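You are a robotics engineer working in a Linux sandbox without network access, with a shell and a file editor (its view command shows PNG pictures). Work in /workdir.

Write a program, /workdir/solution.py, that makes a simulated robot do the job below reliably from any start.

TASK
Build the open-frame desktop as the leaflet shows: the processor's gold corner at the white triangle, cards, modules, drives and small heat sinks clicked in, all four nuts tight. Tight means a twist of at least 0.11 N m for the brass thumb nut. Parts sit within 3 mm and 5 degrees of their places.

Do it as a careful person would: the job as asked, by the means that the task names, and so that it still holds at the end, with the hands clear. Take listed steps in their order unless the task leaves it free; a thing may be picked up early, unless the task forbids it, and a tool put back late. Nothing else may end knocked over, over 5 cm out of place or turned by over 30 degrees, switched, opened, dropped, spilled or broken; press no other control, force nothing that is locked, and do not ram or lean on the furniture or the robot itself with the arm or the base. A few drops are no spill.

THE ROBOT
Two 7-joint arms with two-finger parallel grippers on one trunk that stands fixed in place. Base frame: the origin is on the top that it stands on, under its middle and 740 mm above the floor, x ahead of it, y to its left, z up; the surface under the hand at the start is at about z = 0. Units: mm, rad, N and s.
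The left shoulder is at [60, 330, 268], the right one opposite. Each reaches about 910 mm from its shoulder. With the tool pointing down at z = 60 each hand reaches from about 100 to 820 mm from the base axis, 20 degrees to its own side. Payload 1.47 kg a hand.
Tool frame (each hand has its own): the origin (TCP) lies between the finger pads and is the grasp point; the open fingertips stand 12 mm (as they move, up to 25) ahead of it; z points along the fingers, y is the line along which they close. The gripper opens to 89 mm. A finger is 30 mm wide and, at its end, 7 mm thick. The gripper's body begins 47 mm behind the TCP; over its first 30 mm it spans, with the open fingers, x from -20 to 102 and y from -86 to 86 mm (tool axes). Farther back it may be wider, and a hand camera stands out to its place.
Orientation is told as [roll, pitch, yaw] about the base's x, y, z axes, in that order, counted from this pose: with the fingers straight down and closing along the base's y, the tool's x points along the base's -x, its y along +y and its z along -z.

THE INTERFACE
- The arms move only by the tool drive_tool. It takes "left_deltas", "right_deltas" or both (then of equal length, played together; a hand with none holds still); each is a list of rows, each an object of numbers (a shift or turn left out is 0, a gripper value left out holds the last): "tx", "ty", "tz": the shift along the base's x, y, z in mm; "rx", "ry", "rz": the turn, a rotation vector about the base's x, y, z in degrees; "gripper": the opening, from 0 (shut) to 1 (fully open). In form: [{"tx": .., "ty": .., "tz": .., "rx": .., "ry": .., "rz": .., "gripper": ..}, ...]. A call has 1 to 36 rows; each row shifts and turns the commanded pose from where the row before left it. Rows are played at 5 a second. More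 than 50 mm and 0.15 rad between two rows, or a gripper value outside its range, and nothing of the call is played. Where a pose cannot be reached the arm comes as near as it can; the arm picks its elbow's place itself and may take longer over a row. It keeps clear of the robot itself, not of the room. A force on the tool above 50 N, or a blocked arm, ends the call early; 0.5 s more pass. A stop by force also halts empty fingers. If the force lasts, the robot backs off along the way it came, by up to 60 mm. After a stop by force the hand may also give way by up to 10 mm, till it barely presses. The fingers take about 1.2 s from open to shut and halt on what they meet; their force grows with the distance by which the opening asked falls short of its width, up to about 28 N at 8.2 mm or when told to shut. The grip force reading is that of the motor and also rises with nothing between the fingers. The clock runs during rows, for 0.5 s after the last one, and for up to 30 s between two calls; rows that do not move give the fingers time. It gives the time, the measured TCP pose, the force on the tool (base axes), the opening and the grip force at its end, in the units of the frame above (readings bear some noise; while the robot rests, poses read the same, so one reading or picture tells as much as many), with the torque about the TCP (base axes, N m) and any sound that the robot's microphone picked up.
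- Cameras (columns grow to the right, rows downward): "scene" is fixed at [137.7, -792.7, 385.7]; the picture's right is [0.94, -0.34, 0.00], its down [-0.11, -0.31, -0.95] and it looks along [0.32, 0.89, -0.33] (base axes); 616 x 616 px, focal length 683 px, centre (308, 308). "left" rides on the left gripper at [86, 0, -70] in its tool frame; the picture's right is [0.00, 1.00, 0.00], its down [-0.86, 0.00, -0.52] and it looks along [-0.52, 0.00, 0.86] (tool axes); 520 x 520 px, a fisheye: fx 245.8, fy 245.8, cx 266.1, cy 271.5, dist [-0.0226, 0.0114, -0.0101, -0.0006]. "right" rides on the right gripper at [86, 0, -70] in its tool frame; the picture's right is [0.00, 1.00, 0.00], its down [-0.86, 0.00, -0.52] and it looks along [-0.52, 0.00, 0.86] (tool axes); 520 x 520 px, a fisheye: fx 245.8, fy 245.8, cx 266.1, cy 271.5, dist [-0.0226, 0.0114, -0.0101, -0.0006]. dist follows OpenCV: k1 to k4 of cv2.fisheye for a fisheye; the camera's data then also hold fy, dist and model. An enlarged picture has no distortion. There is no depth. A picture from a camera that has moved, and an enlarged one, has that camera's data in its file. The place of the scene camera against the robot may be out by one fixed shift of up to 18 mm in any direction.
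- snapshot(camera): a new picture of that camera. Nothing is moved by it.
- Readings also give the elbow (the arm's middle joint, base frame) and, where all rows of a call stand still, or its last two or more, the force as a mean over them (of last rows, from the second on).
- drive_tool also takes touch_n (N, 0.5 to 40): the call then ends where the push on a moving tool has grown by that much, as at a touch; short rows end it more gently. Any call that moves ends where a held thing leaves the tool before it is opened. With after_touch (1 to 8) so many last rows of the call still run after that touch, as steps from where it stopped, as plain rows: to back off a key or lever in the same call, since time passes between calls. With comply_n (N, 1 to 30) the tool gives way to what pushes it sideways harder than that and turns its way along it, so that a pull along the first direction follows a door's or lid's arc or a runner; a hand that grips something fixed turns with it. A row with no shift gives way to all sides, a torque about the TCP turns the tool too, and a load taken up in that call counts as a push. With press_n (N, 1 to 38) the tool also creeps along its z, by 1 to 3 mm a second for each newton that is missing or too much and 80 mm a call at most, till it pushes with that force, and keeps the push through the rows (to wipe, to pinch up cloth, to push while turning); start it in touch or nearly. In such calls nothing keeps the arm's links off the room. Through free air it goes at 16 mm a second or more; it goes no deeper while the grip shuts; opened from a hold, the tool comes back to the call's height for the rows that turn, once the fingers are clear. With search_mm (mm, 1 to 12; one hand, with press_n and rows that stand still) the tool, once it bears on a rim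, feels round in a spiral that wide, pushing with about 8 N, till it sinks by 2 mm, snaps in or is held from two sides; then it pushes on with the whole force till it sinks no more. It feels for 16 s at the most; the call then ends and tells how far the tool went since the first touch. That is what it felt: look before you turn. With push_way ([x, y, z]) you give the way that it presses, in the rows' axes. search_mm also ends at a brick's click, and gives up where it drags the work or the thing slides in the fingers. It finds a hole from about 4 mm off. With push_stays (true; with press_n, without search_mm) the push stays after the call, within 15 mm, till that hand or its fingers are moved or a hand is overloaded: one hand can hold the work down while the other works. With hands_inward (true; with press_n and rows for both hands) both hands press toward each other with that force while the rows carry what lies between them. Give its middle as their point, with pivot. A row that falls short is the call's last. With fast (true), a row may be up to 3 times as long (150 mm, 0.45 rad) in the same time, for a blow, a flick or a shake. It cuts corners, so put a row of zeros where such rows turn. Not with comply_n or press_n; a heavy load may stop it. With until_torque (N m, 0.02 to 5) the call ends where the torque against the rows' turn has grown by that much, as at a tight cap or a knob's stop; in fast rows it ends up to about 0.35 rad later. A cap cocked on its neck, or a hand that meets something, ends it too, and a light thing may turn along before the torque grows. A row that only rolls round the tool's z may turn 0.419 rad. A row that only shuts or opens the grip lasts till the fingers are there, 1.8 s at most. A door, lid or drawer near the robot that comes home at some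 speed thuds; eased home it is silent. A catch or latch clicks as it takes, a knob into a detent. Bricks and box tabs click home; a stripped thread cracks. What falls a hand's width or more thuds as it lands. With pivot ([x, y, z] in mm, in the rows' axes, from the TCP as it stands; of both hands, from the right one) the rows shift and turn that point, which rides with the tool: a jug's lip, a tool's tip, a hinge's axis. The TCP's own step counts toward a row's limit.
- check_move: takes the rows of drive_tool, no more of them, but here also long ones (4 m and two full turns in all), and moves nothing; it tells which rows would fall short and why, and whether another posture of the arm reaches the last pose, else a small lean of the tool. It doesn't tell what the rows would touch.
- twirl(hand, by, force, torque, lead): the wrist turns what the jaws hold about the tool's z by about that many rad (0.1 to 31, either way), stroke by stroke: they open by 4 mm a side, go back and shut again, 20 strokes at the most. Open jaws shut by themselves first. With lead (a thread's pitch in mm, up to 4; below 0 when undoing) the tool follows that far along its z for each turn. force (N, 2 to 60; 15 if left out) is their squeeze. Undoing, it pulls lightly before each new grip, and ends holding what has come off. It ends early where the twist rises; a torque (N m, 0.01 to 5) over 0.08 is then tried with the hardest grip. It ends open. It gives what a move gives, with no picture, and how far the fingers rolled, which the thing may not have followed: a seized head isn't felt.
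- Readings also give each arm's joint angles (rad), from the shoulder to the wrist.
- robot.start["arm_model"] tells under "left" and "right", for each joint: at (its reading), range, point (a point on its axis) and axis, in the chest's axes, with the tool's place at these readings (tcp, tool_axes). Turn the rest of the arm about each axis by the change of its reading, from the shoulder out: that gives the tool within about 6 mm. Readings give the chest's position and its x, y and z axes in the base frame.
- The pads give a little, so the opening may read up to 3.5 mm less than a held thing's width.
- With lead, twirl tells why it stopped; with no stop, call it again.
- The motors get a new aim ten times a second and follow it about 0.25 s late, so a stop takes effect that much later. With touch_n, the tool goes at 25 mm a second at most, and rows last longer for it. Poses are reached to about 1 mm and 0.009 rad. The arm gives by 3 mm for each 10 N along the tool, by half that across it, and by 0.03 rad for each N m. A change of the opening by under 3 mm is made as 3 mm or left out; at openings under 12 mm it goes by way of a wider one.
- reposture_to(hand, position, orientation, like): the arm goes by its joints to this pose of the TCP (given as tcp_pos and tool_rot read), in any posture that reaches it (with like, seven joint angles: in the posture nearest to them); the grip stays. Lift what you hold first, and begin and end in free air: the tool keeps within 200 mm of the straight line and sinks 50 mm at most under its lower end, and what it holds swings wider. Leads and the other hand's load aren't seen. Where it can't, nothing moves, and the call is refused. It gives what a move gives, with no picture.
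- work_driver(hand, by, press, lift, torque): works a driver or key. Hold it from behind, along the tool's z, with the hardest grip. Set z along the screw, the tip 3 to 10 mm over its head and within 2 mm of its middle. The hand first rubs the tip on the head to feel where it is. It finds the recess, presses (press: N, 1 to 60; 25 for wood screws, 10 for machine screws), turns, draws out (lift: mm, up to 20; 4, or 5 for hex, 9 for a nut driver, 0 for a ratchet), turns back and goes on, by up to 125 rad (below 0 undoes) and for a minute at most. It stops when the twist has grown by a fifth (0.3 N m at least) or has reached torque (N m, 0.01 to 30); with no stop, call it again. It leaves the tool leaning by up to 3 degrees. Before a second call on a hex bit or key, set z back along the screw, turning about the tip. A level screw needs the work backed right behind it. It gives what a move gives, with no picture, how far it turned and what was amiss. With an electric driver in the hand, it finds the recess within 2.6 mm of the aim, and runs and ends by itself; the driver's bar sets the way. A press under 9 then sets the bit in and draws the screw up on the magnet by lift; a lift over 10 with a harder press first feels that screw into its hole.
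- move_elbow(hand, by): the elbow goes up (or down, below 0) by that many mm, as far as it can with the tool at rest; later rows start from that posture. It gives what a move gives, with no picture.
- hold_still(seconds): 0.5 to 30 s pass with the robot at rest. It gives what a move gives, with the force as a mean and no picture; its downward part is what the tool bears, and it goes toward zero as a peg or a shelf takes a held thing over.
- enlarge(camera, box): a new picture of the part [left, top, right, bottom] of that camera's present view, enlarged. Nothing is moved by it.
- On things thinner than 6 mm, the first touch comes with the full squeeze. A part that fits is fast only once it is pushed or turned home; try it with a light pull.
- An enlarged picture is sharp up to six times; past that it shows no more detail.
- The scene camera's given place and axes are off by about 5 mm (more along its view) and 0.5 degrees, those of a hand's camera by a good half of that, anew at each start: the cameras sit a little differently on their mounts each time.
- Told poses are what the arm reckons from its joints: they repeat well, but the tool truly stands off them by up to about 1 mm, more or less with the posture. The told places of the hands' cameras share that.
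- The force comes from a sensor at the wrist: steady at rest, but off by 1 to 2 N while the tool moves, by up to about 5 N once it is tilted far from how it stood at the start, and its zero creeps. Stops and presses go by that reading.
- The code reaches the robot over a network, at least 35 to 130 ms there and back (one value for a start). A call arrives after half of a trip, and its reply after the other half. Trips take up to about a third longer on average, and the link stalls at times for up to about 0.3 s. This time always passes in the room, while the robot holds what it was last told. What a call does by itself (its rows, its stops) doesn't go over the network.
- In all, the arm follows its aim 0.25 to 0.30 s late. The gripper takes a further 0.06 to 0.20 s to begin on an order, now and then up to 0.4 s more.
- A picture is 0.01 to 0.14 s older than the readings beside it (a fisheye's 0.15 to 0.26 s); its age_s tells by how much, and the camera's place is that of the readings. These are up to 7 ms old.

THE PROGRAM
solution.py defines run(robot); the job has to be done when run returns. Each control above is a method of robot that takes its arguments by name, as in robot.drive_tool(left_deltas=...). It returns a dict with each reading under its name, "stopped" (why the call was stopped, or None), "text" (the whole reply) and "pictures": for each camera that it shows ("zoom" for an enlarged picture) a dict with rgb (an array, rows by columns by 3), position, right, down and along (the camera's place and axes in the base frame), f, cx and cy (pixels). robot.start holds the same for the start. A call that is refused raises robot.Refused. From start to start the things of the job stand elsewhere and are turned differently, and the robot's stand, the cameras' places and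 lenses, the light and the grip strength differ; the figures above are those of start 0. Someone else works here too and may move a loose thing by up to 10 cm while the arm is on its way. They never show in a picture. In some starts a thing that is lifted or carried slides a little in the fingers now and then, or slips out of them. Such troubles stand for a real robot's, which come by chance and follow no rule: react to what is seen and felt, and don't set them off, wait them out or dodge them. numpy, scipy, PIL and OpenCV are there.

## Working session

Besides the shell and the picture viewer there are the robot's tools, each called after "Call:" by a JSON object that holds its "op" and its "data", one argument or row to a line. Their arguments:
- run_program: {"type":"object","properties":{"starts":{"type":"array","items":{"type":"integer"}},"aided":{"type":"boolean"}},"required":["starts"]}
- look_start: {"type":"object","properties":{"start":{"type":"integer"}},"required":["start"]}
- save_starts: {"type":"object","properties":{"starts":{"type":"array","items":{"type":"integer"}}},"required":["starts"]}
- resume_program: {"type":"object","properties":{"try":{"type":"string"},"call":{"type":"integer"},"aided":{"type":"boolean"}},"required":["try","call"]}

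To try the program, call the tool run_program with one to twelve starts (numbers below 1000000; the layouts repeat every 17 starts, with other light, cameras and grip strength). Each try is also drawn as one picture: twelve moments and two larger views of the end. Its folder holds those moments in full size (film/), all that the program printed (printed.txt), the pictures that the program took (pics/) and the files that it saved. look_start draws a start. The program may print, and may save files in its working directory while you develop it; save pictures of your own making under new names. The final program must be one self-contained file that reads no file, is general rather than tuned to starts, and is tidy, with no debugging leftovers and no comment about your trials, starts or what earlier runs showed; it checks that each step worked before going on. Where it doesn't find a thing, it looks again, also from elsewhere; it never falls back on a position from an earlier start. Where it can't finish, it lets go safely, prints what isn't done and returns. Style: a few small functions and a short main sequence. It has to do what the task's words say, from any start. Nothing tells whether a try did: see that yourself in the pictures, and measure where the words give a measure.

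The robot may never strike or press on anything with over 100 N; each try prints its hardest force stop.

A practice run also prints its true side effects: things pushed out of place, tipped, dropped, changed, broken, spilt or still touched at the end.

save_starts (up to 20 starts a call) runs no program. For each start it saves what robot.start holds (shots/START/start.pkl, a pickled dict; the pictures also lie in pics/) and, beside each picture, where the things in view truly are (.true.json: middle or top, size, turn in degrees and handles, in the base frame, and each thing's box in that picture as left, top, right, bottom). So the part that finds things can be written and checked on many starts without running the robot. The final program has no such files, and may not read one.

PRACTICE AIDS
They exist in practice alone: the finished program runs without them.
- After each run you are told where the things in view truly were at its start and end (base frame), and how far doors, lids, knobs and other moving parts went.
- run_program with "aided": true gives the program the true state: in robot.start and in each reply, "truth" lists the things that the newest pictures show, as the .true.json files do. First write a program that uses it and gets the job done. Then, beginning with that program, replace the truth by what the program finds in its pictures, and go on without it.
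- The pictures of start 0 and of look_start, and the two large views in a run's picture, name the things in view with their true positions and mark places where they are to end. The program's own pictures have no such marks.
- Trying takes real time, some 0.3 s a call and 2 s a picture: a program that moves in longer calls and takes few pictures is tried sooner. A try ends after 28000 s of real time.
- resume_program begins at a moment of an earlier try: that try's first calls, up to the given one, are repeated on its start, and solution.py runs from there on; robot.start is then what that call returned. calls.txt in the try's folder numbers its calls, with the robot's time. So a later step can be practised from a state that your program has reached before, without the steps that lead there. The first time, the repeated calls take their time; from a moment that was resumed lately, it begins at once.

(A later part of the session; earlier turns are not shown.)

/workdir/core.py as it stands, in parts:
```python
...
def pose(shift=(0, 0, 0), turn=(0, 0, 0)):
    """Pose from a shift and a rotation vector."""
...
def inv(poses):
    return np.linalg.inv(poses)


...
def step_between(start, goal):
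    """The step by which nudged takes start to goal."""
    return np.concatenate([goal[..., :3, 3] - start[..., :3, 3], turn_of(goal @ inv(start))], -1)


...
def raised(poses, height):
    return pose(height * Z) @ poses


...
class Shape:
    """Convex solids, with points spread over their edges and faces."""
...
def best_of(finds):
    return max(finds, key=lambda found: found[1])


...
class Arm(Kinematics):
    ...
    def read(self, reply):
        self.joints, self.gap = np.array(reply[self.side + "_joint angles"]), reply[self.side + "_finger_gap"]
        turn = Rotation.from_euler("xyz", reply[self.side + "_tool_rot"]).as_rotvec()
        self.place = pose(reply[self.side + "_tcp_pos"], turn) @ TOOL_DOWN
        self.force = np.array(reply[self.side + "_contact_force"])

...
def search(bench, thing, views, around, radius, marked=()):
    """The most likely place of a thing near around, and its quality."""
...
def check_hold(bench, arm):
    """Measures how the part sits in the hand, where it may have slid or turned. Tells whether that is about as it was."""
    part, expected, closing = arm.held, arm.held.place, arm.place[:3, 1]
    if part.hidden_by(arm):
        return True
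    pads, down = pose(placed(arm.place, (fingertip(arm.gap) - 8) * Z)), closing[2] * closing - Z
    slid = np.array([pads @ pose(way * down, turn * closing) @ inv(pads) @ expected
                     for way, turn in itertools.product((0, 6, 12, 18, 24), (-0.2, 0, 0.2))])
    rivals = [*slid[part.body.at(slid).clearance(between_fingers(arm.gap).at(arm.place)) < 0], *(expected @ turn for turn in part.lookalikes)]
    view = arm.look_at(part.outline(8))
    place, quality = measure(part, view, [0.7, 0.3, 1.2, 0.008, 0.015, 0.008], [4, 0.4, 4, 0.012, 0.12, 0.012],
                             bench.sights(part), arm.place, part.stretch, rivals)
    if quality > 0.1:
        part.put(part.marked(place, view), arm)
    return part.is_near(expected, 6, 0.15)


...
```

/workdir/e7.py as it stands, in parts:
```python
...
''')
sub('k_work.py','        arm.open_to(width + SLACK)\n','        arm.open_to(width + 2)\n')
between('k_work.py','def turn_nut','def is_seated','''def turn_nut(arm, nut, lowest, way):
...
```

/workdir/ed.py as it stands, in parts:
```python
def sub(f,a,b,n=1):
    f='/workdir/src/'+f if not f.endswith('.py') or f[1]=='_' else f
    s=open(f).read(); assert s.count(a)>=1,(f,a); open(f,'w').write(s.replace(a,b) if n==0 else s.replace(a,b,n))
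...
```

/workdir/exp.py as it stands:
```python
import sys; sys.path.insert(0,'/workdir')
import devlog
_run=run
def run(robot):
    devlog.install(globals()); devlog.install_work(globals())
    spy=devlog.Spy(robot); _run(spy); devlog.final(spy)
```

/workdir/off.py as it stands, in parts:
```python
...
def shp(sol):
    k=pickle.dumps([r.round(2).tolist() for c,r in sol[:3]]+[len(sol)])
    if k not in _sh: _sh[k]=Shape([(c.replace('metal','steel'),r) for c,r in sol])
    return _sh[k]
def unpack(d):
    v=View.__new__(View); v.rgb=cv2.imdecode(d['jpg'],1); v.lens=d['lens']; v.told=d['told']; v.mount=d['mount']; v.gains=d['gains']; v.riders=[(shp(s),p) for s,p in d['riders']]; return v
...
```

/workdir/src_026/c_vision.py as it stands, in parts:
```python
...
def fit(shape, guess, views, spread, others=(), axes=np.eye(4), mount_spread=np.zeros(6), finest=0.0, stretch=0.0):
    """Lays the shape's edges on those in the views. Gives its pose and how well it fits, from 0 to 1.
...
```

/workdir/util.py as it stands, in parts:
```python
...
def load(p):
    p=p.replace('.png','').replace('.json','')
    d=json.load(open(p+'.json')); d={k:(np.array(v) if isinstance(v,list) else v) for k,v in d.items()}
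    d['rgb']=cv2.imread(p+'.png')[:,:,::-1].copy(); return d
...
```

View /workdir/v/a.png

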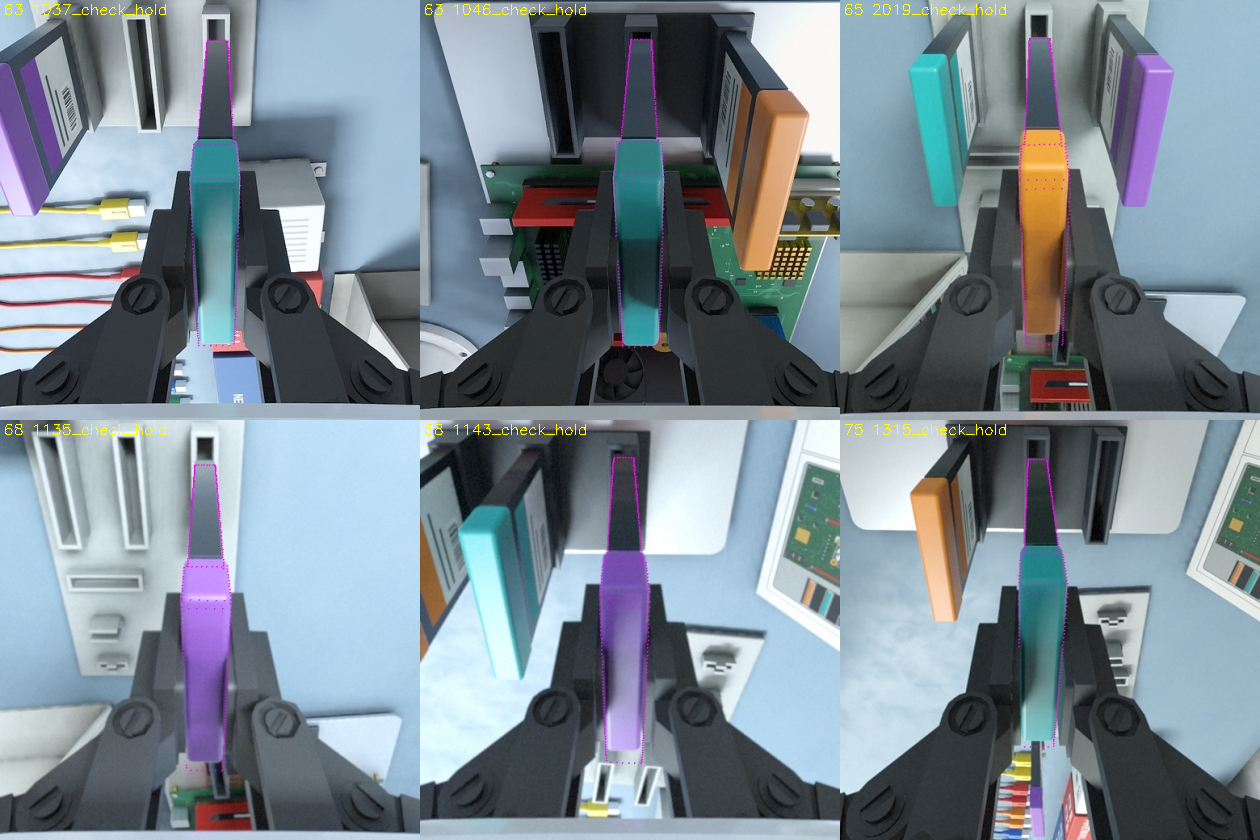

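```bash
cd /workdir; cat t7a.txt t7b.txt | cut -c1-700; sed -n '/^def trace/,/^def fit/p' src/c_vision.py; cat > t38.py <<'E'
from off import *
import sys
for tag in sys.argv[1:]:
    s,n=tag.split(':'); d=pickle.load(open(f'runs/026_start{s}/ov/{int(n):04d}_check_hold.pkl','rb'))
    sh=Shape(d['solids']); v=unpack(d['views'][0]); oth=[(shp(a),p) for a,p in d['others']]; ax=d['axes']; g=d['guess']; st=0.003+0.5/sh.radius
    def show(name,o):
        c=pose(sh.middle); e=step_between(g@c,o[0]@c); print('  ',name,'q%.2f'%o[1],np.round(e[:3]@ax[:3,:3],1),np.round(e[3:]@ax[:3,:3]*57.3,1))
    print(tag); show('was',d['out'])
    nar=np.array([0.7,0.3,1.2,0.008,0.015,0.008]); wide=np.array([4,0.4,4,0.012,0.12,0.012])
    w=fit(sh,g,[v],wide,oth,ax,stretch=st); show('wide',w); show('wide+n',fit(sh,w[0],[v],nar,oth,ax,stretch=st))
    for dz in (2,3,4,6):
        w=fit(sh,raised(g,-dz),[v],nar,oth,ax,stretch=st); show('down%d'%dz,w)
E
OMP_NUM_THREADS=1 python3 t38.py 70:1115 70:1118 65:2019 68:1135 75:1315 63:1037
```

```text
def trace(view, shape, place, others, grain, limit):
    """Reads the picture across the shape's edges, in steps of about grain mm."""
    things = [(shape, place)] + others
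    points, along = placed(place, shape.edges[0]), turned(place, shape.edges[1])
    chosen = RNG.permutation(np.flatnonzero(view.shows(points)))[:3 * limit]
    chosen = chosen[view.sees(points[chosen], things)]
    points, along = points[chosen], along[chosen]
    pixels = view.pixels(points)
    tangents = view.pixels(points + 0.01 * along) - pixels
    scale = view.lens["f"] / np.linalg.norm(placed(place, shape.middle) - view.camera[:3, 3])
    weights = np.minimum(1, np.linalg.norm(tangents, axis=1) * 100 / scale)
    tangents = unit(tangents)
    across = tangents[:, ::-1] * [1, -1]
    (depth_a, colour_a, normal_a), (depth_b, colour_b, normal_b) = (
        view.hits(view.rays(pixels + side * across), things) for side in (-0.8, 0.8))
    crease, jump = (normal_a * normal_b).sum(1) < 0.8, np.abs(depth_a - depth_b) > 4
    weights *= np.where(colour_a != colour_b, 1, 0.4 * (crease | jump))
    kept = np.flatnonzero(weights > 0.1)[:limit]
    if len(kept) == 0:
        return None
    step = max(0.6, grain * scale)
    line = pixels[kept, None] + step * STEPS[:, None] * across[kept, None]
    rgb = view.colours(np.vstack([line + 1.5 * step * k * tangents[kept, None] for k in (-1, 0, 1)]), 0.8 * step)
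    rgb = rgb.reshape(3, len(kept), -1, 3).mean(0)
    slope = np.linalg.norm(np.gradient(rgb, axis=1), axis=2)
    before, here, after = slope[:, 1:-3], slope[:, 2:-2], slope[:, 3:-1]
    places = STEPS[2:-2] + np.clip((after - before) / (2 * np.maximum(2 * here - before - after, 1e-6)), -0.5, 0.5)
    contrast = np.linalg.norm(rgb[:, 4:] - rgb[:, :-4], axis=2) / (25 + (rgb[:, 4:] + rgb[:, :-4]).mean(2) / 2)
    strengths = (here >= before) * (here > after) * contrast ** 2 / (contrast ** 2 + 0.2 ** 2)
    for colour, side in ((colour_a[kept, None], rgb[:, :-4]), (colour_b[kept, None], rgb[:, 4:])):
        strengths *= np.where(colour < 0, 1, 0.45 + 0.55 * likeness(side, colour) ** 0.25)
    lighter = tones(PALETTE[colour_b, :3])[:, 2] - tones(PALETTE[colour_a, :3])[:, 2]
    marking = (~crease & ~jump & (np.abs(lighter) > 0.45))[kept, None]
    strengths[marking & (lighter[kept, None] * (rgb[:, 4:] - rgb[:, :-4]).sum(2) < 0)] *= 0.2
    return Trace(points[kept], across[kept] / step, weights[kept], places, strengths)


def align(rates, traces, offset, tries):
    """The change, in standard deviations, that lays the traces' points on edges; and the share that then lies on one."""
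    weights, places, strengths = (np.concatenate([getattr(t, key) for t in traces]) for key in ("weights", "places", "strengths"))
    change = np.zeros(rates.shape[1])
    nearness = strengths @ np.exp(-np.subtract.outer(STEPS[2:-2], STEPS) ** 2 / 3) / (1 + strengths.sum(1, keepdims=True) / 8)
    reach = np.minimum(1, 5 / np.sqrt((rates ** 2).mean(0) + 1e-9))
    for width in (1, 0.5, 0.3, 0.15) if tries else ():
        changes = change + width * reach * RNG.normal(size=(tries, len(change))) * (np.arange(tries) > 0)[:, None]
        steps = np.clip(np.rint(changes @ rates.T), STEPS[0], STEPS[-1]).astype(int) - STEPS[0]
        scores = nearness[np.arange(len(weights)), steps] @ weights / weights.sum()
        change = changes[np.argmax(scores - 0.002 * ((changes + offset) ** 2).sum(1))]
    for width in (2, 1.6, 1.3, 1.1, 1, 1, 1, 1):
        pull = strengths * np.exp(-((places - (rates @ change)[:, None]) / width) ** 2 / 2)
        trust = weights * pull.sum(1) / (pull.sum(1) + 0.25) * min(1, 100 / weights.sum())
        aims = (pull * places).sum(1) / (pull.sum(1) + 1e-9)
        change = np.linalg.solve(rates.T * trust @ rates + np.eye(len(change)), rates.T @ (trust * aims) - offset)
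    return change, weights @ np.minimum(1, 1.6 * pull.sum(1)) / weights.sum()


def colour_match(shape, place, views, others):
    """The share of the shape's visible surface that has its colour in the views."""
    points, faces = (values[:500] for values in shape.skin)
    points, match, total = placed(place, points), 0, 1e-9
    for view in views:
        seen = view.sees(points, [(shape, place)] + others)
        if seen.any():
            facing = np.abs((turned(place, shape.normals[faces[seen]]) * unit(points[seen] - view.camera[:3, 3])).sum(1))
            match += facing @ likeness(view.colours(view.pixels(points[seen])[None])[0], shape.colours[faces[seen]]) ** 0.25
            total += facing.sum()
    return match / total


def fit(shape, guess, views, spread, others=(), axes=np.eye(4), mount_spread=np.zeros(6), finest=0.0, stretch=0.0):
70:1115
   was q0.34 [-0.6 -0.1 -0.8] [ 0.  -0.7 -0.2]
   wide q0.39 [-0.1  0.1  1.7] [ 0.1  0.3 -0.5]
   wide+n q0.39 [-0.2  0.1  1.7] [ 0.1  0.3 -0.5]
   down2 q0.38 [-0.1  0.1  1.8] [ 0.1  0.2 -0.5]
   down3 q0.39 [-0.4 -0.3  2. ] [-0.   0.3  0.2]
   down4 q0.39 [-0.6  0.1  2.3] [ 0.1  0.2 -0.5]
   down6 q0.39 [-0.9  0.   3.5] [ 0.1  0.1 -0.4]
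70:1118
   was q0.22 [-0.2  0.2 -0.4] [-0.1 -0.3 -0. ]
   wide q0.21 [0.4 0.7 2.2] [-0.2  1.6 -0.8]
   wide+n q0.22 [0.4 0.8 2.3] [-0.2  1.5 -0.8]
   down2 q0.21 [0.3 0.3 2.5] [-0.2  1.1 -0.1]
   down3 q0.21 [-0.7  0.3  0.9] [-0.1 -0.  -0.2]
   down4 q0.21 [-0.9  0.3  1.2] [-0.1 -0.  -0.1]
   down6 q0.23 [-0.3  0.5  5.2] [-0.1  0.7 -0.4]
65:2019
   was q0.25 [-0.3  0.2 -1.4] [-0.2  0.7 -0.7]
   wide q0.37 [-0.4 -0.3  1.8] [-0.3  0.2  0.2]
   wide+n q0.38 [-0.2 -0.3  2. ] [-0.3 -0.3  0.2]
   down2 q0.38 [-0.  -0.3  2.2] [-0.3 -0.6  0.1]
   down3 q0.37 [-0.3 -0.2  2.2] [-0.3 -0.3  0. ]
   down4 q0.37 [-0.6 -0.2  2.6] [-0.3 -0.3  0.1]
   down6 q0.37 [-0.8 -0.3  3.6] [-0.3 -0.9  0.2]
68:1135
   was q0.38 [-0.7 -0.4 -1.1] [-0.4 -1.   0. ]
   wide q0.35 [-0.  -0.3  1.3] [-0.3  0.1 -0.2]
   wide+n q0.35 [-0.  -0.4  1.1] [-0.3  0.  -0.2]
   down2 q0.38 [-0.4 -0.7  1.3] [-0.3  0.6  0.5]
   down3 q0.39 [-0.5 -0.7  1.8] [-0.3  0.1  0.5]
   down4 q0.39 [-0.5 -0.6  2.9] [-0.4 -0.   0.3]
   down6 q0.36 [-0.8  0.3  4.2] [-0.2 -0.  -1.1]
75:1315
   was q0.26 [ 0.4 -0.1  1.7] [ 0.2 -0.9  0.2]
   wide q0.28 [ 0.3 -0.   3.5] [ 0.3 -0.3  0.1]
   wide+n q0.29 [ 0.3 -0.   3.6] [ 0.2 -0.4  0.1]
   down2 q0.29 [ 0.5 -0.   3.3] [ 0.2 -0.4  0. ]
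   down3 q0.29 [ 0.3 -0.   3.6] [ 0.2 -0.4  0.1]
   down4 q0.29 [ 0.  -0.   3.9] [ 0.2 -0.4  0.1]
   down6 q0.29 [-0.3  0.   4.5] [ 0.2 -0.5  0. ]
63:1037
   was q0.42 [-0.3 -0.1  0. ] [-0.1  0.3  0. ]
   wide q0.37 [-0.3  0.   0.4] [-0.1 -0.3 -0.2]
   wide+n q0.38 [-0.3  0.   0.4] [-0.1 -0.3 -0.2]
   down2 q0.37 [-0.6  0.1  0.6] [-0.1  0.1 -0.3]
   down3 q0.40 [-0.7 -0.1  1.1] [-0.1 -0.2  0. ]
   down4 q0.36 [-0.6  0.1  2.6] [-0.  -0.7 -0.3]
   down6 q0.38 [-1.  -0.   4.3] [-0.1 -0.3 -0.1]
```

```bash
cd /workdir; cat > t39.py <<'E'
from off import *
import sys,re
names=sys.argv[1].split(',')
chains=[]
for f in sorted(glob.glob('runs/026_start*/dev.txt')):
    run=os.path.dirname(f); cur=None; name=''
    for l in open(f):
        if l.startswith('====='): name=l; cur=None
        if not any(n in name for n in names): continue
        if l.startswith('  fit take'): cur=[]; chains.append((run[-2:]+name[8:14],cur))
        if l.startswith('HEIGHT'): cur=None
        if l.startswith('  fit check_hold') and cur is not None and 'err [' in l:
            n=int(re.search(r'#(\d+)',l).group(1)); cur.append((f'{run}/ov/{n:04d}_check_hold.pkl',np.array(eval(l.split('err')[1]))))
nar=np.array([0.7,0.3,1.2,0.008,0.015,0.008])
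V={'old':lambda F,g,dn:F(g,nar),
   'bias':lambda F,g,dn:F(pose(1.2*dn)@g,nar*[1,1,1.7,1,1,1]),
   'bias2':lambda F,g,dn:F(pose(1.0*dn)@g,nar*[.6,1,1.7,1,.5,1]),
   'two':lambda F,g,dn:best_of([F(g,nar),F(pose(3*dn)@g,nar)]),
   'two2':lambda F,g,dn:best_of([F(g,nar*[.6,1,1,1,.5,1]),F(pose(3*dn)@g,nar*[.6,1,1,1,.5,1])]),
   'z3':lambda F,g,dn:F(g,nar*[.6,1,2.5,1,.5,1])}
R={k:[] for k in V}
for tag,ch in chains:
    if len(ch)<2: continue
    D=[pickle.load(open(p,'rb')) for p,_ in ch]; sh=Shape(D[0]['solids']); st=0.003+0.5/sh.radius; c=pose(sh.middle); o=[]
    VV=[(unpack(d['views'][0]),[(shp(a),p) for a,p in d['others']]) for d in D]
    for k,fn in V.items():
        loc0=loc=inv(D[0]['axes'])@D[0]['guess']
        for d,(v,oth) in zip(D,VV):
            ax=d['axes']; cl=ax[:3,1]; dn=cl[2]*cl-Z
            p,q=fn(lambda g,s:fit(sh,g,[v],s,oth,ax,stretch=st),ax@loc,dn); loc=inv(ax)@p
        e=((p@c)[:3,3]-((d['out'][0]@c)[:3,3]-ch[-1][1]))@ax[:3,:3]; pitch=step_between(loc0,loc)[4]*57.3
        R[k].append(np.r_[e,pitch]); o.append('%s %s'%(k,np.round(R[k][-1][[0,2,3]],1)))
    print(tag,*o,flush=True)
for k in V: print(k,np.round(np.sqrt((np.array(R[k])**2).mean(0)),2),np.round(np.mean(R[k],0),2))
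E
OMP_NUM_THREADS=1 timeout 560 python3 t39.py drive; cat t7a.txt t7b.txt | cut -c1-700
```

```text
63 orang old [0.2 1.2 0.3] bias [-0.   1.7 -0. ] bias2 [0.2 1.1 0.3] two [-0.7  2.7 -0. ] two2 [0.4 0.9 0.3] z3 [0.4 0.9 0.3]
63 teal  old [-0.5  0.7 -0.1] bias [-0.8  1.1 -0.1] bias2 [-0.4  0.6 -0.2] two [-1.4  2.3 -0.5] two2 [-0.8  1.1 -0.1] z3 [-0.3  0.5 -0.3]
63 purpl old [-0.2  0.8  0. ] bias [-0.3  1.2 -0.4] bias2 [-0.1  0.9 -0.3] two [-0.2  0.7  0. ] two2 [-0.3  1.3 -0.4] z3 [ 0.   0.8 -0.3]
64 orang old [ 0.5  1.4 -0.5] bias [ 0.2  1.9 -0.5] bias2 [ 0.2  1.9 -0.5] two [ 0.   2.  -0.5] two2 [-0.6  4.1 -0.7] z3 [ 0.4  1.7 -0.5]
64 teal  old [ 0.2  1.4 -0.5] bias [-0.   1.9 -0.6] bias2 [-0.3  2.1 -0.5] two [-0.5  2.6 -0.8] two2 [-0.7  3.4 -0.7] z3 [-0.2  2.1 -0.6]
64 purpl old [ 0.5  1.5 -0. ] bias [ 0.2  2.2 -0.3] bias2 [ 0.1  2.3 -0.3] two [-0.3  3.2 -0.6] two2 [ 0.1  2.5 -0.5] z3 [ 0.2  2.2 -0.3]
65 orang old [ 0.2 -0.   0.1] bias [-0.2  0.6 -0. ] bias2 [-0.4  0.9  0. ] two [-0.6  1.6 -0.4] two2 [-0.5  1.3 -0.3] z3 [-0.2  0.9 -0.3]
65 teal  old [ 0.5  0.7 -0. ] bias [ 0.2  1.  -0. ] bias2 [-0.1  1.4  0. ] two [-0.   1.2  0.1] two2 [-0.4  3.7 -0.1] z3 [0.  1.2 0. ]
65 purpl old [0.7 0.2 0.4] bias [0.6 0.5 0.1] bias2 [ 0.7 -0.2  0.4] two [-0.4  1.8  0.4] two2 [0.8 0.1 0.4] z3 [ 0.8 -0.1  0.4]
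66 orang old [ 0.2 -0.8  2.2] bias [-0.4 -1.   0.8] bias2 [-0.2 -1.3  0.7] two [-0.3 -1.1  0.8] two2 [-0.6  2.6 -0.4] z3 [-0.1 -1.4  0.8]
66 teal  old [-0.2 -1.5  0.1] bias [-0.3 -1.3  0.1] bias2 [-0.  -2.7  0.4] two [-1.4  3.  -0.6] two2 [-0.8  2.  -0.4] z3 [ 0.1 -3.   0.4]
66 purpl old [-0.4 -1.4  0.7] bias [-0.4 -0.5  0.6] bias2 [-0.4 -1.5  0.7] two [-0.7  1.3  0.1] two2 [-1.   1.8  0.1] z3 [-0.3 -1.6  0.7]
67 orang old [-0.6  0.8  0.1] bias [-1.   1.5  0.1] bias2 [-1.   1.3  0.1] two [-1.6  2.3  0.1] two2 [-1.4  2.   0.1] z3 [-0.9  1.2  0.1]
67 teal  old [-0.9  0.2  0.7] bias [-1.1  0.5  0.8] bias2 [-0.3  0.7  0.1] two [-2.4  4.1  0.2] two2 [-0.9  3.2 -0.1] z3 [-0.2  0.5  0.1]
67 purpl old [-1.1  0.6  0.9] bias [-1.4  1.6  0.7] bias2 [-1.1  1.4  0.6] two [-1.6  3.1  2.2] two2 [-1.1  4.6  1.6] z3 [-1.1  1.4  0.7]
68 orang old [-1.2 -0.4  0.6] bias [-1.5  1.3  0.4] bias2 [-1.5  1.3  0.4] two [-2.4  4.7 -0.1] two2 [-1.8  1.7  0.4] z3 [-1.3  1.1  0.4]
68 teal  old [-2.2 -2.4  1.4] bias [-2.1  0.1  1.1] bias2 [-1.4 -0.7  1.1] two [-2.8  5.4  0.6] two2 [-1.9  3.4  0.2] z3 [-1.4 -0.8  0.9]
68 purpl old [-1.7 -0.2  0.4] bias [-1.9 -0.8  0.6] bias2 [-0.9 -0.3  1.3] two [-1.9  0.8  1.6] two2 [-1.5  3.8 -0.4] z3 [-0.6 -0.7  1.4]
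70 orang old [-0.   0.3  0.9] bias [-0.1  0.2  0.7] bias2 [0.4 0.6 1.2] two [-0.1  2.2  2. ] two2 [-0.1  3.2  0.6] z3 [ 0.5 -1.3  0.2]
70 teal  old [-0.2  1.1  0.5] bias [-0.4  1.4  1.1] bias2 [-0.4  1.4  0.5] two [-1.6  2.9  0.9] two2 [-0.9  5.6  0.1] z3 [-0.2  1.2  0.5]
70 teal  old [ 0.1  0.9 -0.9] bias [-0.2  1.3 -0.9] bias2 [-0.2  1.3 -0.9] two [-0.6  1.5 -0.4] two2 [-0.6  0.2 -0.1] z3 [-0.1  1.1 -0.8]
70 purpl old [-1.2 -1.   1.3] bias [-1.4  1.3  1.4] bias2 [-1.  -0.2  0.9] two [-2.3  5.   0.8] two2 [-1.7  4.   0.7] z3 [-0.9 -0.4  1. ]
71 orang old [ 0.2  0.4 -0. ] bias [ 0.   0.7 -0.1] bias2 [ 0.   0.7 -0. ] two [-1.4  2.8 -0.1] two2 [-0.8  1.9  0.1] z3 [ 0.2  0.5 -0. ]
71 teal  old [-0.2  0.9  0.4] bias [-0.4  1.3  0.3] bias2 [-0.4  1.2  0.4] two [-0.8  0.5  0.9] two2 [-1.   5.  -0.1] z3 [-0.3  1.1  0.3]
71 purpl old [-0.7  1.3  1. ] bias [-0.8  1.6  0.8] bias2 [-0.8  1.9  0.3] two [-1.3  2.3  0.8] two2 [-1.1  1.9  0.8] z3 [-0.8  1.6  0.7]
72 orang old [ -0.1 -22.   -1. ] bias [  0.2 -16.5  -2. ] bias2 [  0.2 -18.3  -0.8] two [ -0.3 -15.3   0.7] two2 [  0.1 -14.3  -0.8] z3 [  0.1 -19.   -0.7]
72 teal  old [-1.3  0.6  0.1] bias [-1.7  0.8  0.5] bias2 [-1.5  0.6  0.5] two [-1.3  0.6  0.1] two2 [-1.9  1.5  0.2] z3 [-1.5  0.5  0.5]
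72 purpl old [-1.3  0.5  0.5] bias [-1.6 -0.1  0.7] bias2 [-1.4  0.5  0.6] two [-2.4  6.  -0.3] two2 [-1.9  1.3  0.4] z3 [-1.3  0.3  0.8]
75 orang old [ 0.2 -0.4 -0.1] bias [ 0.   0.1 -0.2] bias2 [ 0.   0.1 -0.2] two [-0.2  0.2 -0. ] two2 [-0.2  0.1 -0. ] z3 [ 0.  -0.1 -0.1]
75 teal  old [ 0.5 -4.6  2. ] bias [ 0.1 -0.1  0.9] bias2 [0.2 0.2 0.5] two [-0.3  0.5  0.9] two2 [ 0.2 -0.3  0.8] z3 [-0.1 -0.7 -0. ]
75 teal  old [ 0.7  0.1 -1.2] bias [ 0.7  1.3 -1.2] bias2 [ 0.4  0.2 -0.1] two [ 1.1  3.  -0.9] two2 [ 1.1  3.3 -0.7] z3 [ 0.1  2.1 -1. ]
75 purpl old [ 0.  -0.4 -0.1] bias [-0.2 -0.1 -0.1] bias2 [ 0.3 -0.7 -0.1] two [-0.3  0.1 -0.2] two2 [-0.1 -0.2 -0.1] z3 [ 0.5 -2.1 -0.1]
76 orang old [ 0.3  0.6 -0.8] bias [ 0.1  0.9 -0.8] bias2 [ 0.1  0.2 -0.5] two [ 0.1  0.2 -0.3] two2 [-0.1  1.1 -0.6] z3 [ 0.3  0.6 -0.8]
76 teal  old [-1.2 -0.8  0.4] bias [-1.4  1.2 -0.4] bias2 [-1.1  0.7 -0.4] two [-1.8  1.7 -0.4] two2 [-1.6  1.5 -0.4] z3 [-1.2  0.5  0.2]
76 purpl old [-1.2  1.5 -0.1] bias [-1.4  1.7  0. ] bias2 [-1.1  1.   0.4] two [-1.8  2.7  1.9] two2 [-1.6  1.8  0.4] z3 [-1.   0.8  0.4]
old [0.8  0.5  3.91 0.8 ] [-0.32 -0.06 -0.52  0.28]
bias [0.91 0.47 3.02 0.71] [-0.53 -0.02  0.31  0.11]
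bias2 [0.71 0.46 3.31 0.57] [-0.37  0.01  0.01  0.19]
two [1.32 0.53 3.71 0.82] [-0.98 -0.05  1.68  0.26]
two2 [1.04 0.49 3.57 0.52] [-0.72 -0.01  1.75  0.01]
z3 [0.67 0.44 3.44 0.57] [-0.29  0.03 -0.18  0.14]
0 pro[Lw31 l0 c1.4 l0 c2.3] chi[Lw34 l0 c0.9 l0 c1.6] reg[Lw22 l0 c0.9>Rw56 l0 c0.5] coo[Lw60 l0 c1.0 l0 c1.5] fan[Lw60 l15 c1.8 l15 c3.1] nut[Lw18 l0 c1.1 l0 c1.6] nut[Lw18 l0 c1.1 l0 c1.6] nut[Lw18 l0 c1.2 l0 c1.7] nut[Lw18 l0 c1.2 l0 c1.7] mem[Lw7 l0 c0.9 l0 c1.5] mem[Lw7 l0 c1.0 l0 c1.5] pow[Rw52 l7 c1.8>Lw13 l0 c0.5] fla[Lw6 l0 c1.1 l0 c1.6] coi[Lw3 l0 c1.8 l0 c2.3] net[Lw22 l23 c3.0>Rw11 l0 c0.9] gra[Lw15 l1 c0.9 l0 c1.7] ora[Rw12 l0 c1.3 l0 c1.8] tea[Rw12 l0 c1.3 l0 c1.9] pur[Rw12 l0 c1.3 l0 c1.9] 57s
1 pro[Rw31 l0 c1.5 l0 c2.3] chi[Lw34 l0 c0.9 l0 c1.5] reg[Lw22 l0 c1.0>Rw56 l0 c0.5] coo[Rw60 l0 c1.0 l0 c1.5] fan[Rw60 l15 c2.3 l15 c4.4] nut[Rw18 l0 c1.2 l0 c1.6] nut[Rw18 l0 c1.1 l0 c1.6] nut[Lw18 l0 c1.2 l0 c1.6] nut[Lw18 l15 c1.9 l15 c3.2] mem[Lw7 l0 c0.9 l0 c1.5] mem[Lw7 l0 c0.9 l0 c1.5] pow[Rw52 l0 c1.2 l0 c1.9] fla[Lw6 l0 c1.1 l0 c1.6] coi[Lw3 l0 c1.9 l0 c2.4] net[Lw22 l15 c2.1>Rw24 l30 c2.8] gra[Lw48 l1 c1.2>Rw15 l30 c2.8] ora[Lw12 l0 c1.1 l0 c1.7] tea[Rw12 l0 c1.3 l0 c1.8] pur[Lw12 l0 c1.1 l0 c1.7] 66s
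9 pro[Rw31 l0 c1.4 l0 c2.3] chi[Lw34 l0 c0.9 l0 c1.5] reg[Lw22 l0 c0.9>Rw56 l0 c0.5] coo[Lw60 l0 c0.9 l0 c1.4] fan[Lw60 l0 c1.0 l0 c1.6] nut[Lw18 l0 c1.1 l0 c1.6] nut[Lw18 l0 c1.1 l0 c1.7] nut[Lw18 l0 c1.2 l0 c1.7] nut[Lw18 l15 c1.9 l15 c3.0] mem[Lw7 l0 c0.8 l0 c1.5] mem[Lw7 l0 c1.0 l0 c1.5] pow[Rw42 l2 c1.5>Lw52 l0 c0.6] fla[Rw6 l0 c1.1 l0 c1.7] coi[Rw3 l0 c1.8 l0 c2.4] gra[Lw15 l1 c0.9 l0 c1.7] net[Lw62 l8 c2.0>Rw2 l0 c1.8] ora[Rw12 l0 c1.3 l0 c1.8] tea[Rw12 l0 c1.3 l0 c1.8] pur[Rw12 l0 c1.3 l0 c1.9] 58s
10 pro[Rw31 l0 c1.4 l0 c2.2] chi[Rw34 l15 c1.9 l15 c3.1] reg[Rw56 l0 c1.0 l0 c1.6] coo[Rw60 l0 c0.9 l0 c1.4] fan[Rw60 l0 c1.0 l0 c1.5] nut[Rw18 l0 c1.2 l0 c1.6] nut[Lw18 l0 c1.1 l0 c1.6] nut[Rw18 l0 c1.2 l0 c1.7] nut[Lw18 l0 c1.1 l0 c1.6] mem[Lw7 l1 c0.8 l0 c1.5] mem[Lw7 l0 c0.9 l0 c1.8] pow[Rw52 l0 c1.2 l0 c2.1] fla[Rw6 l0 c1.1 l0 c1.6] coi[Rw3 l0 c1.8 l0 c2.4] net[Lw2 l15 c2.4 l15 c3.7] gra[Lw15 l1 c0.9 l0 c2.1] ora[Rw12 l0 c1.3 l0 c1.8] tea[Rw12 l0 c1.3 l0 c1.8] pur[Rw12 l0 c1.3 l0 c1.9] 62s
```

```bash
cd /workdir; python3 - <<'E'
s=open('t39.py').read()
s=s.replace("R={k:[] for k in V}","V={k:V[k] for k in ('old','z3')}; V['mid']=lambda F,g,dn:F(g,np.array([.5,.3,2.6,.008,.01,.008]))\nR={k:[] for k in V}; TAG=[]")
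s=s.replace("    print(tag,*o,flush=True)","    TAG.append(tag[2:])")
s=s[:s.index("for k in V: print")]+'''TAG=np.array(TAG)
for t in dict.fromkeys(TAG):
    print(t,(TAG==t).sum(),*['%s %s'%(k,np.round(np.percentile(np.abs(np.array(R[k])[TAG==t]),80,axis=0),1)) for k in V])
'''
open('t39.py','w').write(s)
E
OMP_NUM_THREADS=1 timeout 570 python3 t39.py processor,sink,fan,memory,module,card; cat t7a.txt t7b.txt | grep -c FAIL;  cat t7a.txt t7b.txt | cut -c1-3
```

```text
proces 28 old [1.2 0.9 1.6 1. ] z3 [0.9 0.9 1.6 0.6] mid [1.  0.7 1.6 0.7]
chipse 12 old [1.3 0.7 1.2 0.2] z3 [1.4 0.7 1.2 0.2] mid [1.3 0.7 1.  0.2]
regula 20 old [0.6 0.7 1.3 0.3] z3 [0.7 0.7 1.3 0.3] mid [0.7 0.7 1.3 0.3]
cooler 11 old [1.2 0.7 1.3 0.2] z3 [1.3 0.7 1.4 0.1] mid [1.2 0.7 1.4 0.2]
memory 12 old [1.1 0.7 1.4 0.7] z3 [1.1 0.9 1.3 0.6] mid [1.  0.8 1.3 0.7]
 memor 11 old [0.9 1.  1.  0.9] z3 [1.  1.  1.1 0.3] mid [1.  1.  1.  0.3]
 power 15 old [0.9 0.7 0.9 2. ] z3 [1.1 0.7 1.  1. ] mid [1.  0.7 1.  1.6]
 flash 11 old [1.4 0.8 0.8 1.7] z3 [1.6 1.1 1.  1.2] mid [1.5 0.8 1.  1.7]
 netwo 22 old [4.9 4.3 1.6 0.7] z3 [5.1 4.5 1.5 0.6] mid [5.  4.5 1.6 0.6]
 graph 17 old [5.2 0.6 2.3 1. ] z3 [5.3 0.7 1.6 0.5] mid [4.9 0.6 1.9 0.7]
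0
0 p
1 p
2 p
3 p
9 p
10 
11 
12 
```

```bash
cd /workdir; python3 - <<'E'
import sys; sys.path.insert(0,'/workdir')
from ed import *
sub('k_work.py','[0.7, 0.3, 1.2, 0.008, 0.015, 0.008], [4, 0.4','[0.45, 0.3, 2.8, 0.008, 0.009, 0.008], [4, 0.4')
E
while pgrep -f t7.py >/dev/null; do sleep 5; done; cat t7a.txt t7b.txt | grep -c FAIL; cat t7a.txt t7b.txt | tail -n +3 | sed -e 's/nut\[[^]]*\] //g' -e 's/ l0//g' | cut -c1-520; python3 build.py exp.py; python3 -m pyflakes core.py 2>/dev/null | head
```

```text
0
2 pro[Rw31 c1.4 c2.3] chi[Rw34 l30 c2.3 l30 c4.3] reg[Rw22 c1.0>Lw56 c0.5] coo[Lw60 c1.0 c1.5] fan[Lw60 c1.0 c1.5] mem[Lw7 l15 c1.1 l15 c2.3] mem[Lw7 l15 c1.2 l15 c2.3] pow[Rw52 c1.2 c2.0] fla[Lw6 c1.1 c1.6] coi[Lw3 c1.8 c2.3] net[Lw11 l15 c1.8 l15 c3.1] gra[Lw48 l4 c1.2>Rw15 c1.7] ora[Rw12 c1.3 c1.8] tea[Rw12 c1.3 c1.8] pur[Rw12 c1.3 c1.9] 74s
3 pro[Rw31 c1.4 c2.3] chi[Lw34 l15 c1.8 l15 c3.0] reg[Lw22 c0.8>Rw56 c0.5] coo[Lw60 c0.9 c1.4] fan[Rw60 c1.0 c1.6] mem[Lw7 c0.8 c1.5] mem[Lw7 c0.9 c1.5] pow[Rw52 c1.3 c2.0] fla[Rw6 c1.0 c1.7] coi[Lw3 c1.8 c2.4] net[Lw22 l14 c1.9>Rw11 c0.9] gra[Lw15 l1 c0.9 c1.7] ora[Rw12 c1.3 c1.8] tea[Rw12 c1.3 c1.8] pur[Rw12 c1.3 c1.8] 80s
4 pro[Lw31 c1.5 c2.3] chi[Rw34 l15 c1.7 l15 c3.0] reg[Lw56 c1.3 c1.9] coo[Lw60 c0.9 c1.4] fan[Rw60 c1.0 c1.6] mem[Lw7 c0.8 c1.5] mem[Lw7 c0.8 c1.4] pow[Rw52 c1.2 c2.0] fla[Lw6 c1.1 c1.6] coi[Lw3 c1.8 c2.3] net[Lw62 l39 c4.6>Rw11 c0.9] gra[Lw48 l1 c1.3>Rw15 c1.5] ora[Rw12 c1.3 c1.8] tea[Rw12 c1.3 c1.8] pur[Rw12 c1.3 c1.9] 70s
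5 pro[Rw31 c1.5 c2.3] chi[Lw34 l15 c1.6 l15 c2.7] reg[Lw22 c1.0>Rw56 c0.5] coo[Lw60 c1.0 c1.5] fan[Lw60 l15 c1.8 l15 c3.0] mem[Lw7 c0.9 c1.5] mem[Lw7 c0.9 c1.5] pow[Rw52 l8 c3.6>Lw13 c0.7] fla[Rw6 c1.1 c1.7] coi[Rw3 c1.8 c2.7] net[Lw24 l15 c2.5 l15 c4.5] gra[Lw15 c0.9 c1.7] ora[Lw12 c1.1 c1.7] tea[Rw12 c1.3 c1.8] pur[Lw12 c1.1 c1.7] 52s
6 pro[Lw31 c1.4 c2.3] chi[Rw34 l15 c1.5 l15 c2.8] reg[Lw22 c0.8>Rw56 c0.5] coo[Lw60 c0.9 c1.5] fan[Lw60 c1.0 c1.5] mem[Lw7 c0.8 c1.5] mem[Lw7 c0.8 c1.5] pow[Rw52 c1.2 c2.0] fla[Lw6 c1.1 c1.6] coi[Lw3 c1.8 c2.3] net[Lw22 l24 c3.0>Rw11 l15 c1.5] gra[Lw62 l17 c1.5>Rw15 c1.2] ora[Rw12 c1.3 c1.8] tea[Rw12 c1.3 c1.9] pur[Rw12 c1.3 c1.8] 53s
7 pro[Rw31 c1.4 c2.3] chi[Rw34 l30 c2.7 l30 c5.5] reg[Lw22 c0.8>Rw56 c0.5] coo[Lw60 c0.9 c1.5] fan[Lw60 c1.1 c1.6] mem[Lw7 c0.8 c1.5] mem[Lw7 c0.8 c1.5] pow[Lw42 l1 c1.1>Rw52 c0.6] fla[Rw6 c1.1 c1.7] coi[Rw3 c1.8 c2.5] net[Lw22 l12 c1.9>Rw11 c0.9] gra[Lw48 l4 c1.4>Rw15 c1.7] ora[Rw12 c1.3 c1.8] tea[Rw12 c1.3 c1.8] pur[Rw12 c1.3 c1.9] 52s
8 pro[Lw31 c1.4 c2.2] chi[Lw34 c0.9 c1.5] reg[Lw22 c0.9>Rw56 c0.5] coo[Rw60 l15 c1.1 l15 c2.5] fan[Rw60 c1.0 c1.5] mem[Lw7 c0.8 c1.4] mem[Lw7 c0.9 c1.5] pow[Rw52 c1.2 c1.9] fla[Lw6 c1.0 c1.5] coi[Lw3 l15 c3.9 l15 c5.3] net[Lw24 l47 c4.2 l45 c8.5] gra[Lw15 l1 c0.9 c1.7] ora[Lw12 c1.2 c1.7] tea[Rw12 c1.2 c1.8] pur[Lw12 c1.2 c1.8] 55s
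9 pro[Rw31 c1.4 c2.3] chi[Lw34 c0.9 c1.5] reg[Lw22 c0.9>Rw56 c0.5] coo[Lw60 c0.9 c1.4] fan[Lw60 c1.0 c1.6] mem[Lw7 c0.8 c1.5] mem[Lw7 c1.0 c1.5] pow[Rw42 l2 c1.5>Lw52 c0.6] fla[Rw6 c1.1 c1.7] coi[Rw3 c1.8 c2.4] gra[Lw15 l1 c0.9 c1.7] net[Lw62 l8 c2.0>Rw2 c1.8] ora[Rw12 c1.3 c1.8] tea[Rw12 c1.3 c1.8] pur[Rw12 c1.3 c1.9] 58s
10 pro[Rw31 c1.4 c2.2] chi[Rw34 l15 c1.9 l15 c3.1] reg[Rw56 c1.0 c1.6] coo[Rw60 c0.9 c1.4] fan[Rw60 c1.0 c1.5] mem[Lw7 l1 c0.8 c1.5] mem[Lw7 c0.9 c1.8] pow[Rw52 c1.2 c2.1] fla[Rw6 c1.1 c1.6] coi[Rw3 c1.8 c2.4] net[Lw2 l15 c2.4 l15 c3.7] gra[Lw15 l1 c0.9 c2.1] ora[Rw12 c1.3 c1.8] tea[Rw12 c1.3 c1.8] pur[Rw12 c1.3 c1.9] 62s
11 pro[Lw31 c1.4 c2.2] chi[Lw34 l15 c2.0 l15 c3.4] reg[Lw56 c1.1 c1.7] coo[Rw60 l15 c1.6 l15 c2.8] fan[Rw60 c1.0 c1.5] mem[Lw7 c1.2 c1.8] mem[Lw7 c0.9 c1.5] pow[Rw52 c1.2 c1.9] fla[Rw6 c1.1 c1.7] coi[Rw3 c1.9 c2.5] gra[Lw15 l1 c0.9 c1.7] net[Lw38 l15 c3.1>Rw11 l30 c2.5] ora[Lw12 c1.2 c1.7] tea[Rw12 c1.2 c1.8] pur[Lw12 c1.2 c1.7] 66s
12 pro[Rw31 c1.4 c2.3] chi[Lw34 l15 c2.0 l15 c3.2] reg[Rw56 c1.0 c1.5] coo[Rw60 c0.9 c1.5] fan[Lw60 c1.0 c1.6] mem[Rw7 c0.9 c1.5] mem[Lw7 l15 c1.3 l15 c2.4] pow[Rw52 c1.2 c2.0] fla[Lw6 c1.1 c1.6] coi[Lw3 c1.8 c2.4] net[Lw24 l1 c1.2>Rw2 l15 c1.9] gra[Lw15 l60 c3.4>Rw15 l15 c2.0] ora[Rw12 c1.3 c1.8] tea[Rw12 c1.3 c1.8] pur[Rw12 c1.3 c1.8] 80s
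13 pro[Rw31 c1.4 c2.4] chi[Lw34 l15 c2.7 l15 c4.4] reg[Lw22 c1.1>Rw56 c0.6] coo[Rw60 c1.0 c1.5] fan[Rw60 c1.1 c1.6] mem[Lw7 c0.8 c1.4] mem[Lw7 c0.9 c1.6] pow[Rw52 l9 c1.6>Lw13 c0.5] fla[Rw6 c1.0 c1.6] coi[Rw3 c1.8 c2.4] net[Lw22 l25 c3.6>Rw11 c1.0] gra[Lw15 l1 c0.9 c1.9] ora[Rw12 c1.3 c1.7] tea[Rw12 c1.3 c1.7] pur[Rw12 c1.3 c1.7] 78s
14 pro[Rw31 c1.5 c2.3] chi[Lw34 l15 c2.2 l15 c3.3] reg[Rw22 c1.0>Lw56 c0.5] coo[Rw60 c1.1 c2.2] fan[Rw60 l15 c1.8 l15 c3.1] mem[Rw7 l1 c1.0 c1.6] mem[Lw7 c1.2 c1.8] pow[Lw42 l3 c1.5>Rw52 c0.6] fla[Rw6 c1.1 c1.7] coi[Rw3 c1.9 c2.5] gra[Lw15 c0.9 c1.7] net[Lw24 l18 c1.8>Rw2 c0.5] ora[Rw12 c1.3 c1.8] tea[Rw12 c1.3 c1.9] pur[Rw12 c1.3 c1.9] 52s
15 pro[Lw31 c1.4 c2.3] chi[Lw34 c1.0 c1.6] reg[Lw22 c0.8>Rw56 c0.5] coo[Lw60 c0.8 c1.4] fan[Lw60 l15 c1.6 l15 c2.9] mem[Lw7 c1.0 c1.5] mem[Lw7 c0.9 c1.5] pow[Rw52 c1.2 c2.0] fla[Lw6 c1.0 c1.6] coi[Lw3 c1.8 c2.3] net[Lw11 l10 c2.0 c2.9] gra[Lw48 l2 c1.3>Rw15 c1.7] ora[Rw12 c1.3 c1.8] tea[Rw12 c1.3 c1.9] pur[Rw12 c1.3 c1.8] 51s
16 pro[Lw31 c1.5 c2.3] chi[Lw34 c1.0 c1.6] reg[Lw22 c0.8>Rw56 c0.5] coo[Lw60 c0.9 c1.5] fan[Lw60 c0.9 c1.5] mem[Lw7 c0.8 c1.5] mem[Lw7 c0.8 c1.5] pow[Rw52 c1.2 c2.0] fla[Lw6 c1.1 c1.6] coi[Lw3 c1.8 c2.3] net[Lw1 l9 c4.9>Rw2 l15 c1.1] gra[Lw48 l1 c1.2>Rw15 c1.4] ora[Rw12 c1.3 c1.8] tea[Rw12 c1.3 c1.9] pur[Rw12 c1.3 c1.8] 48s
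```

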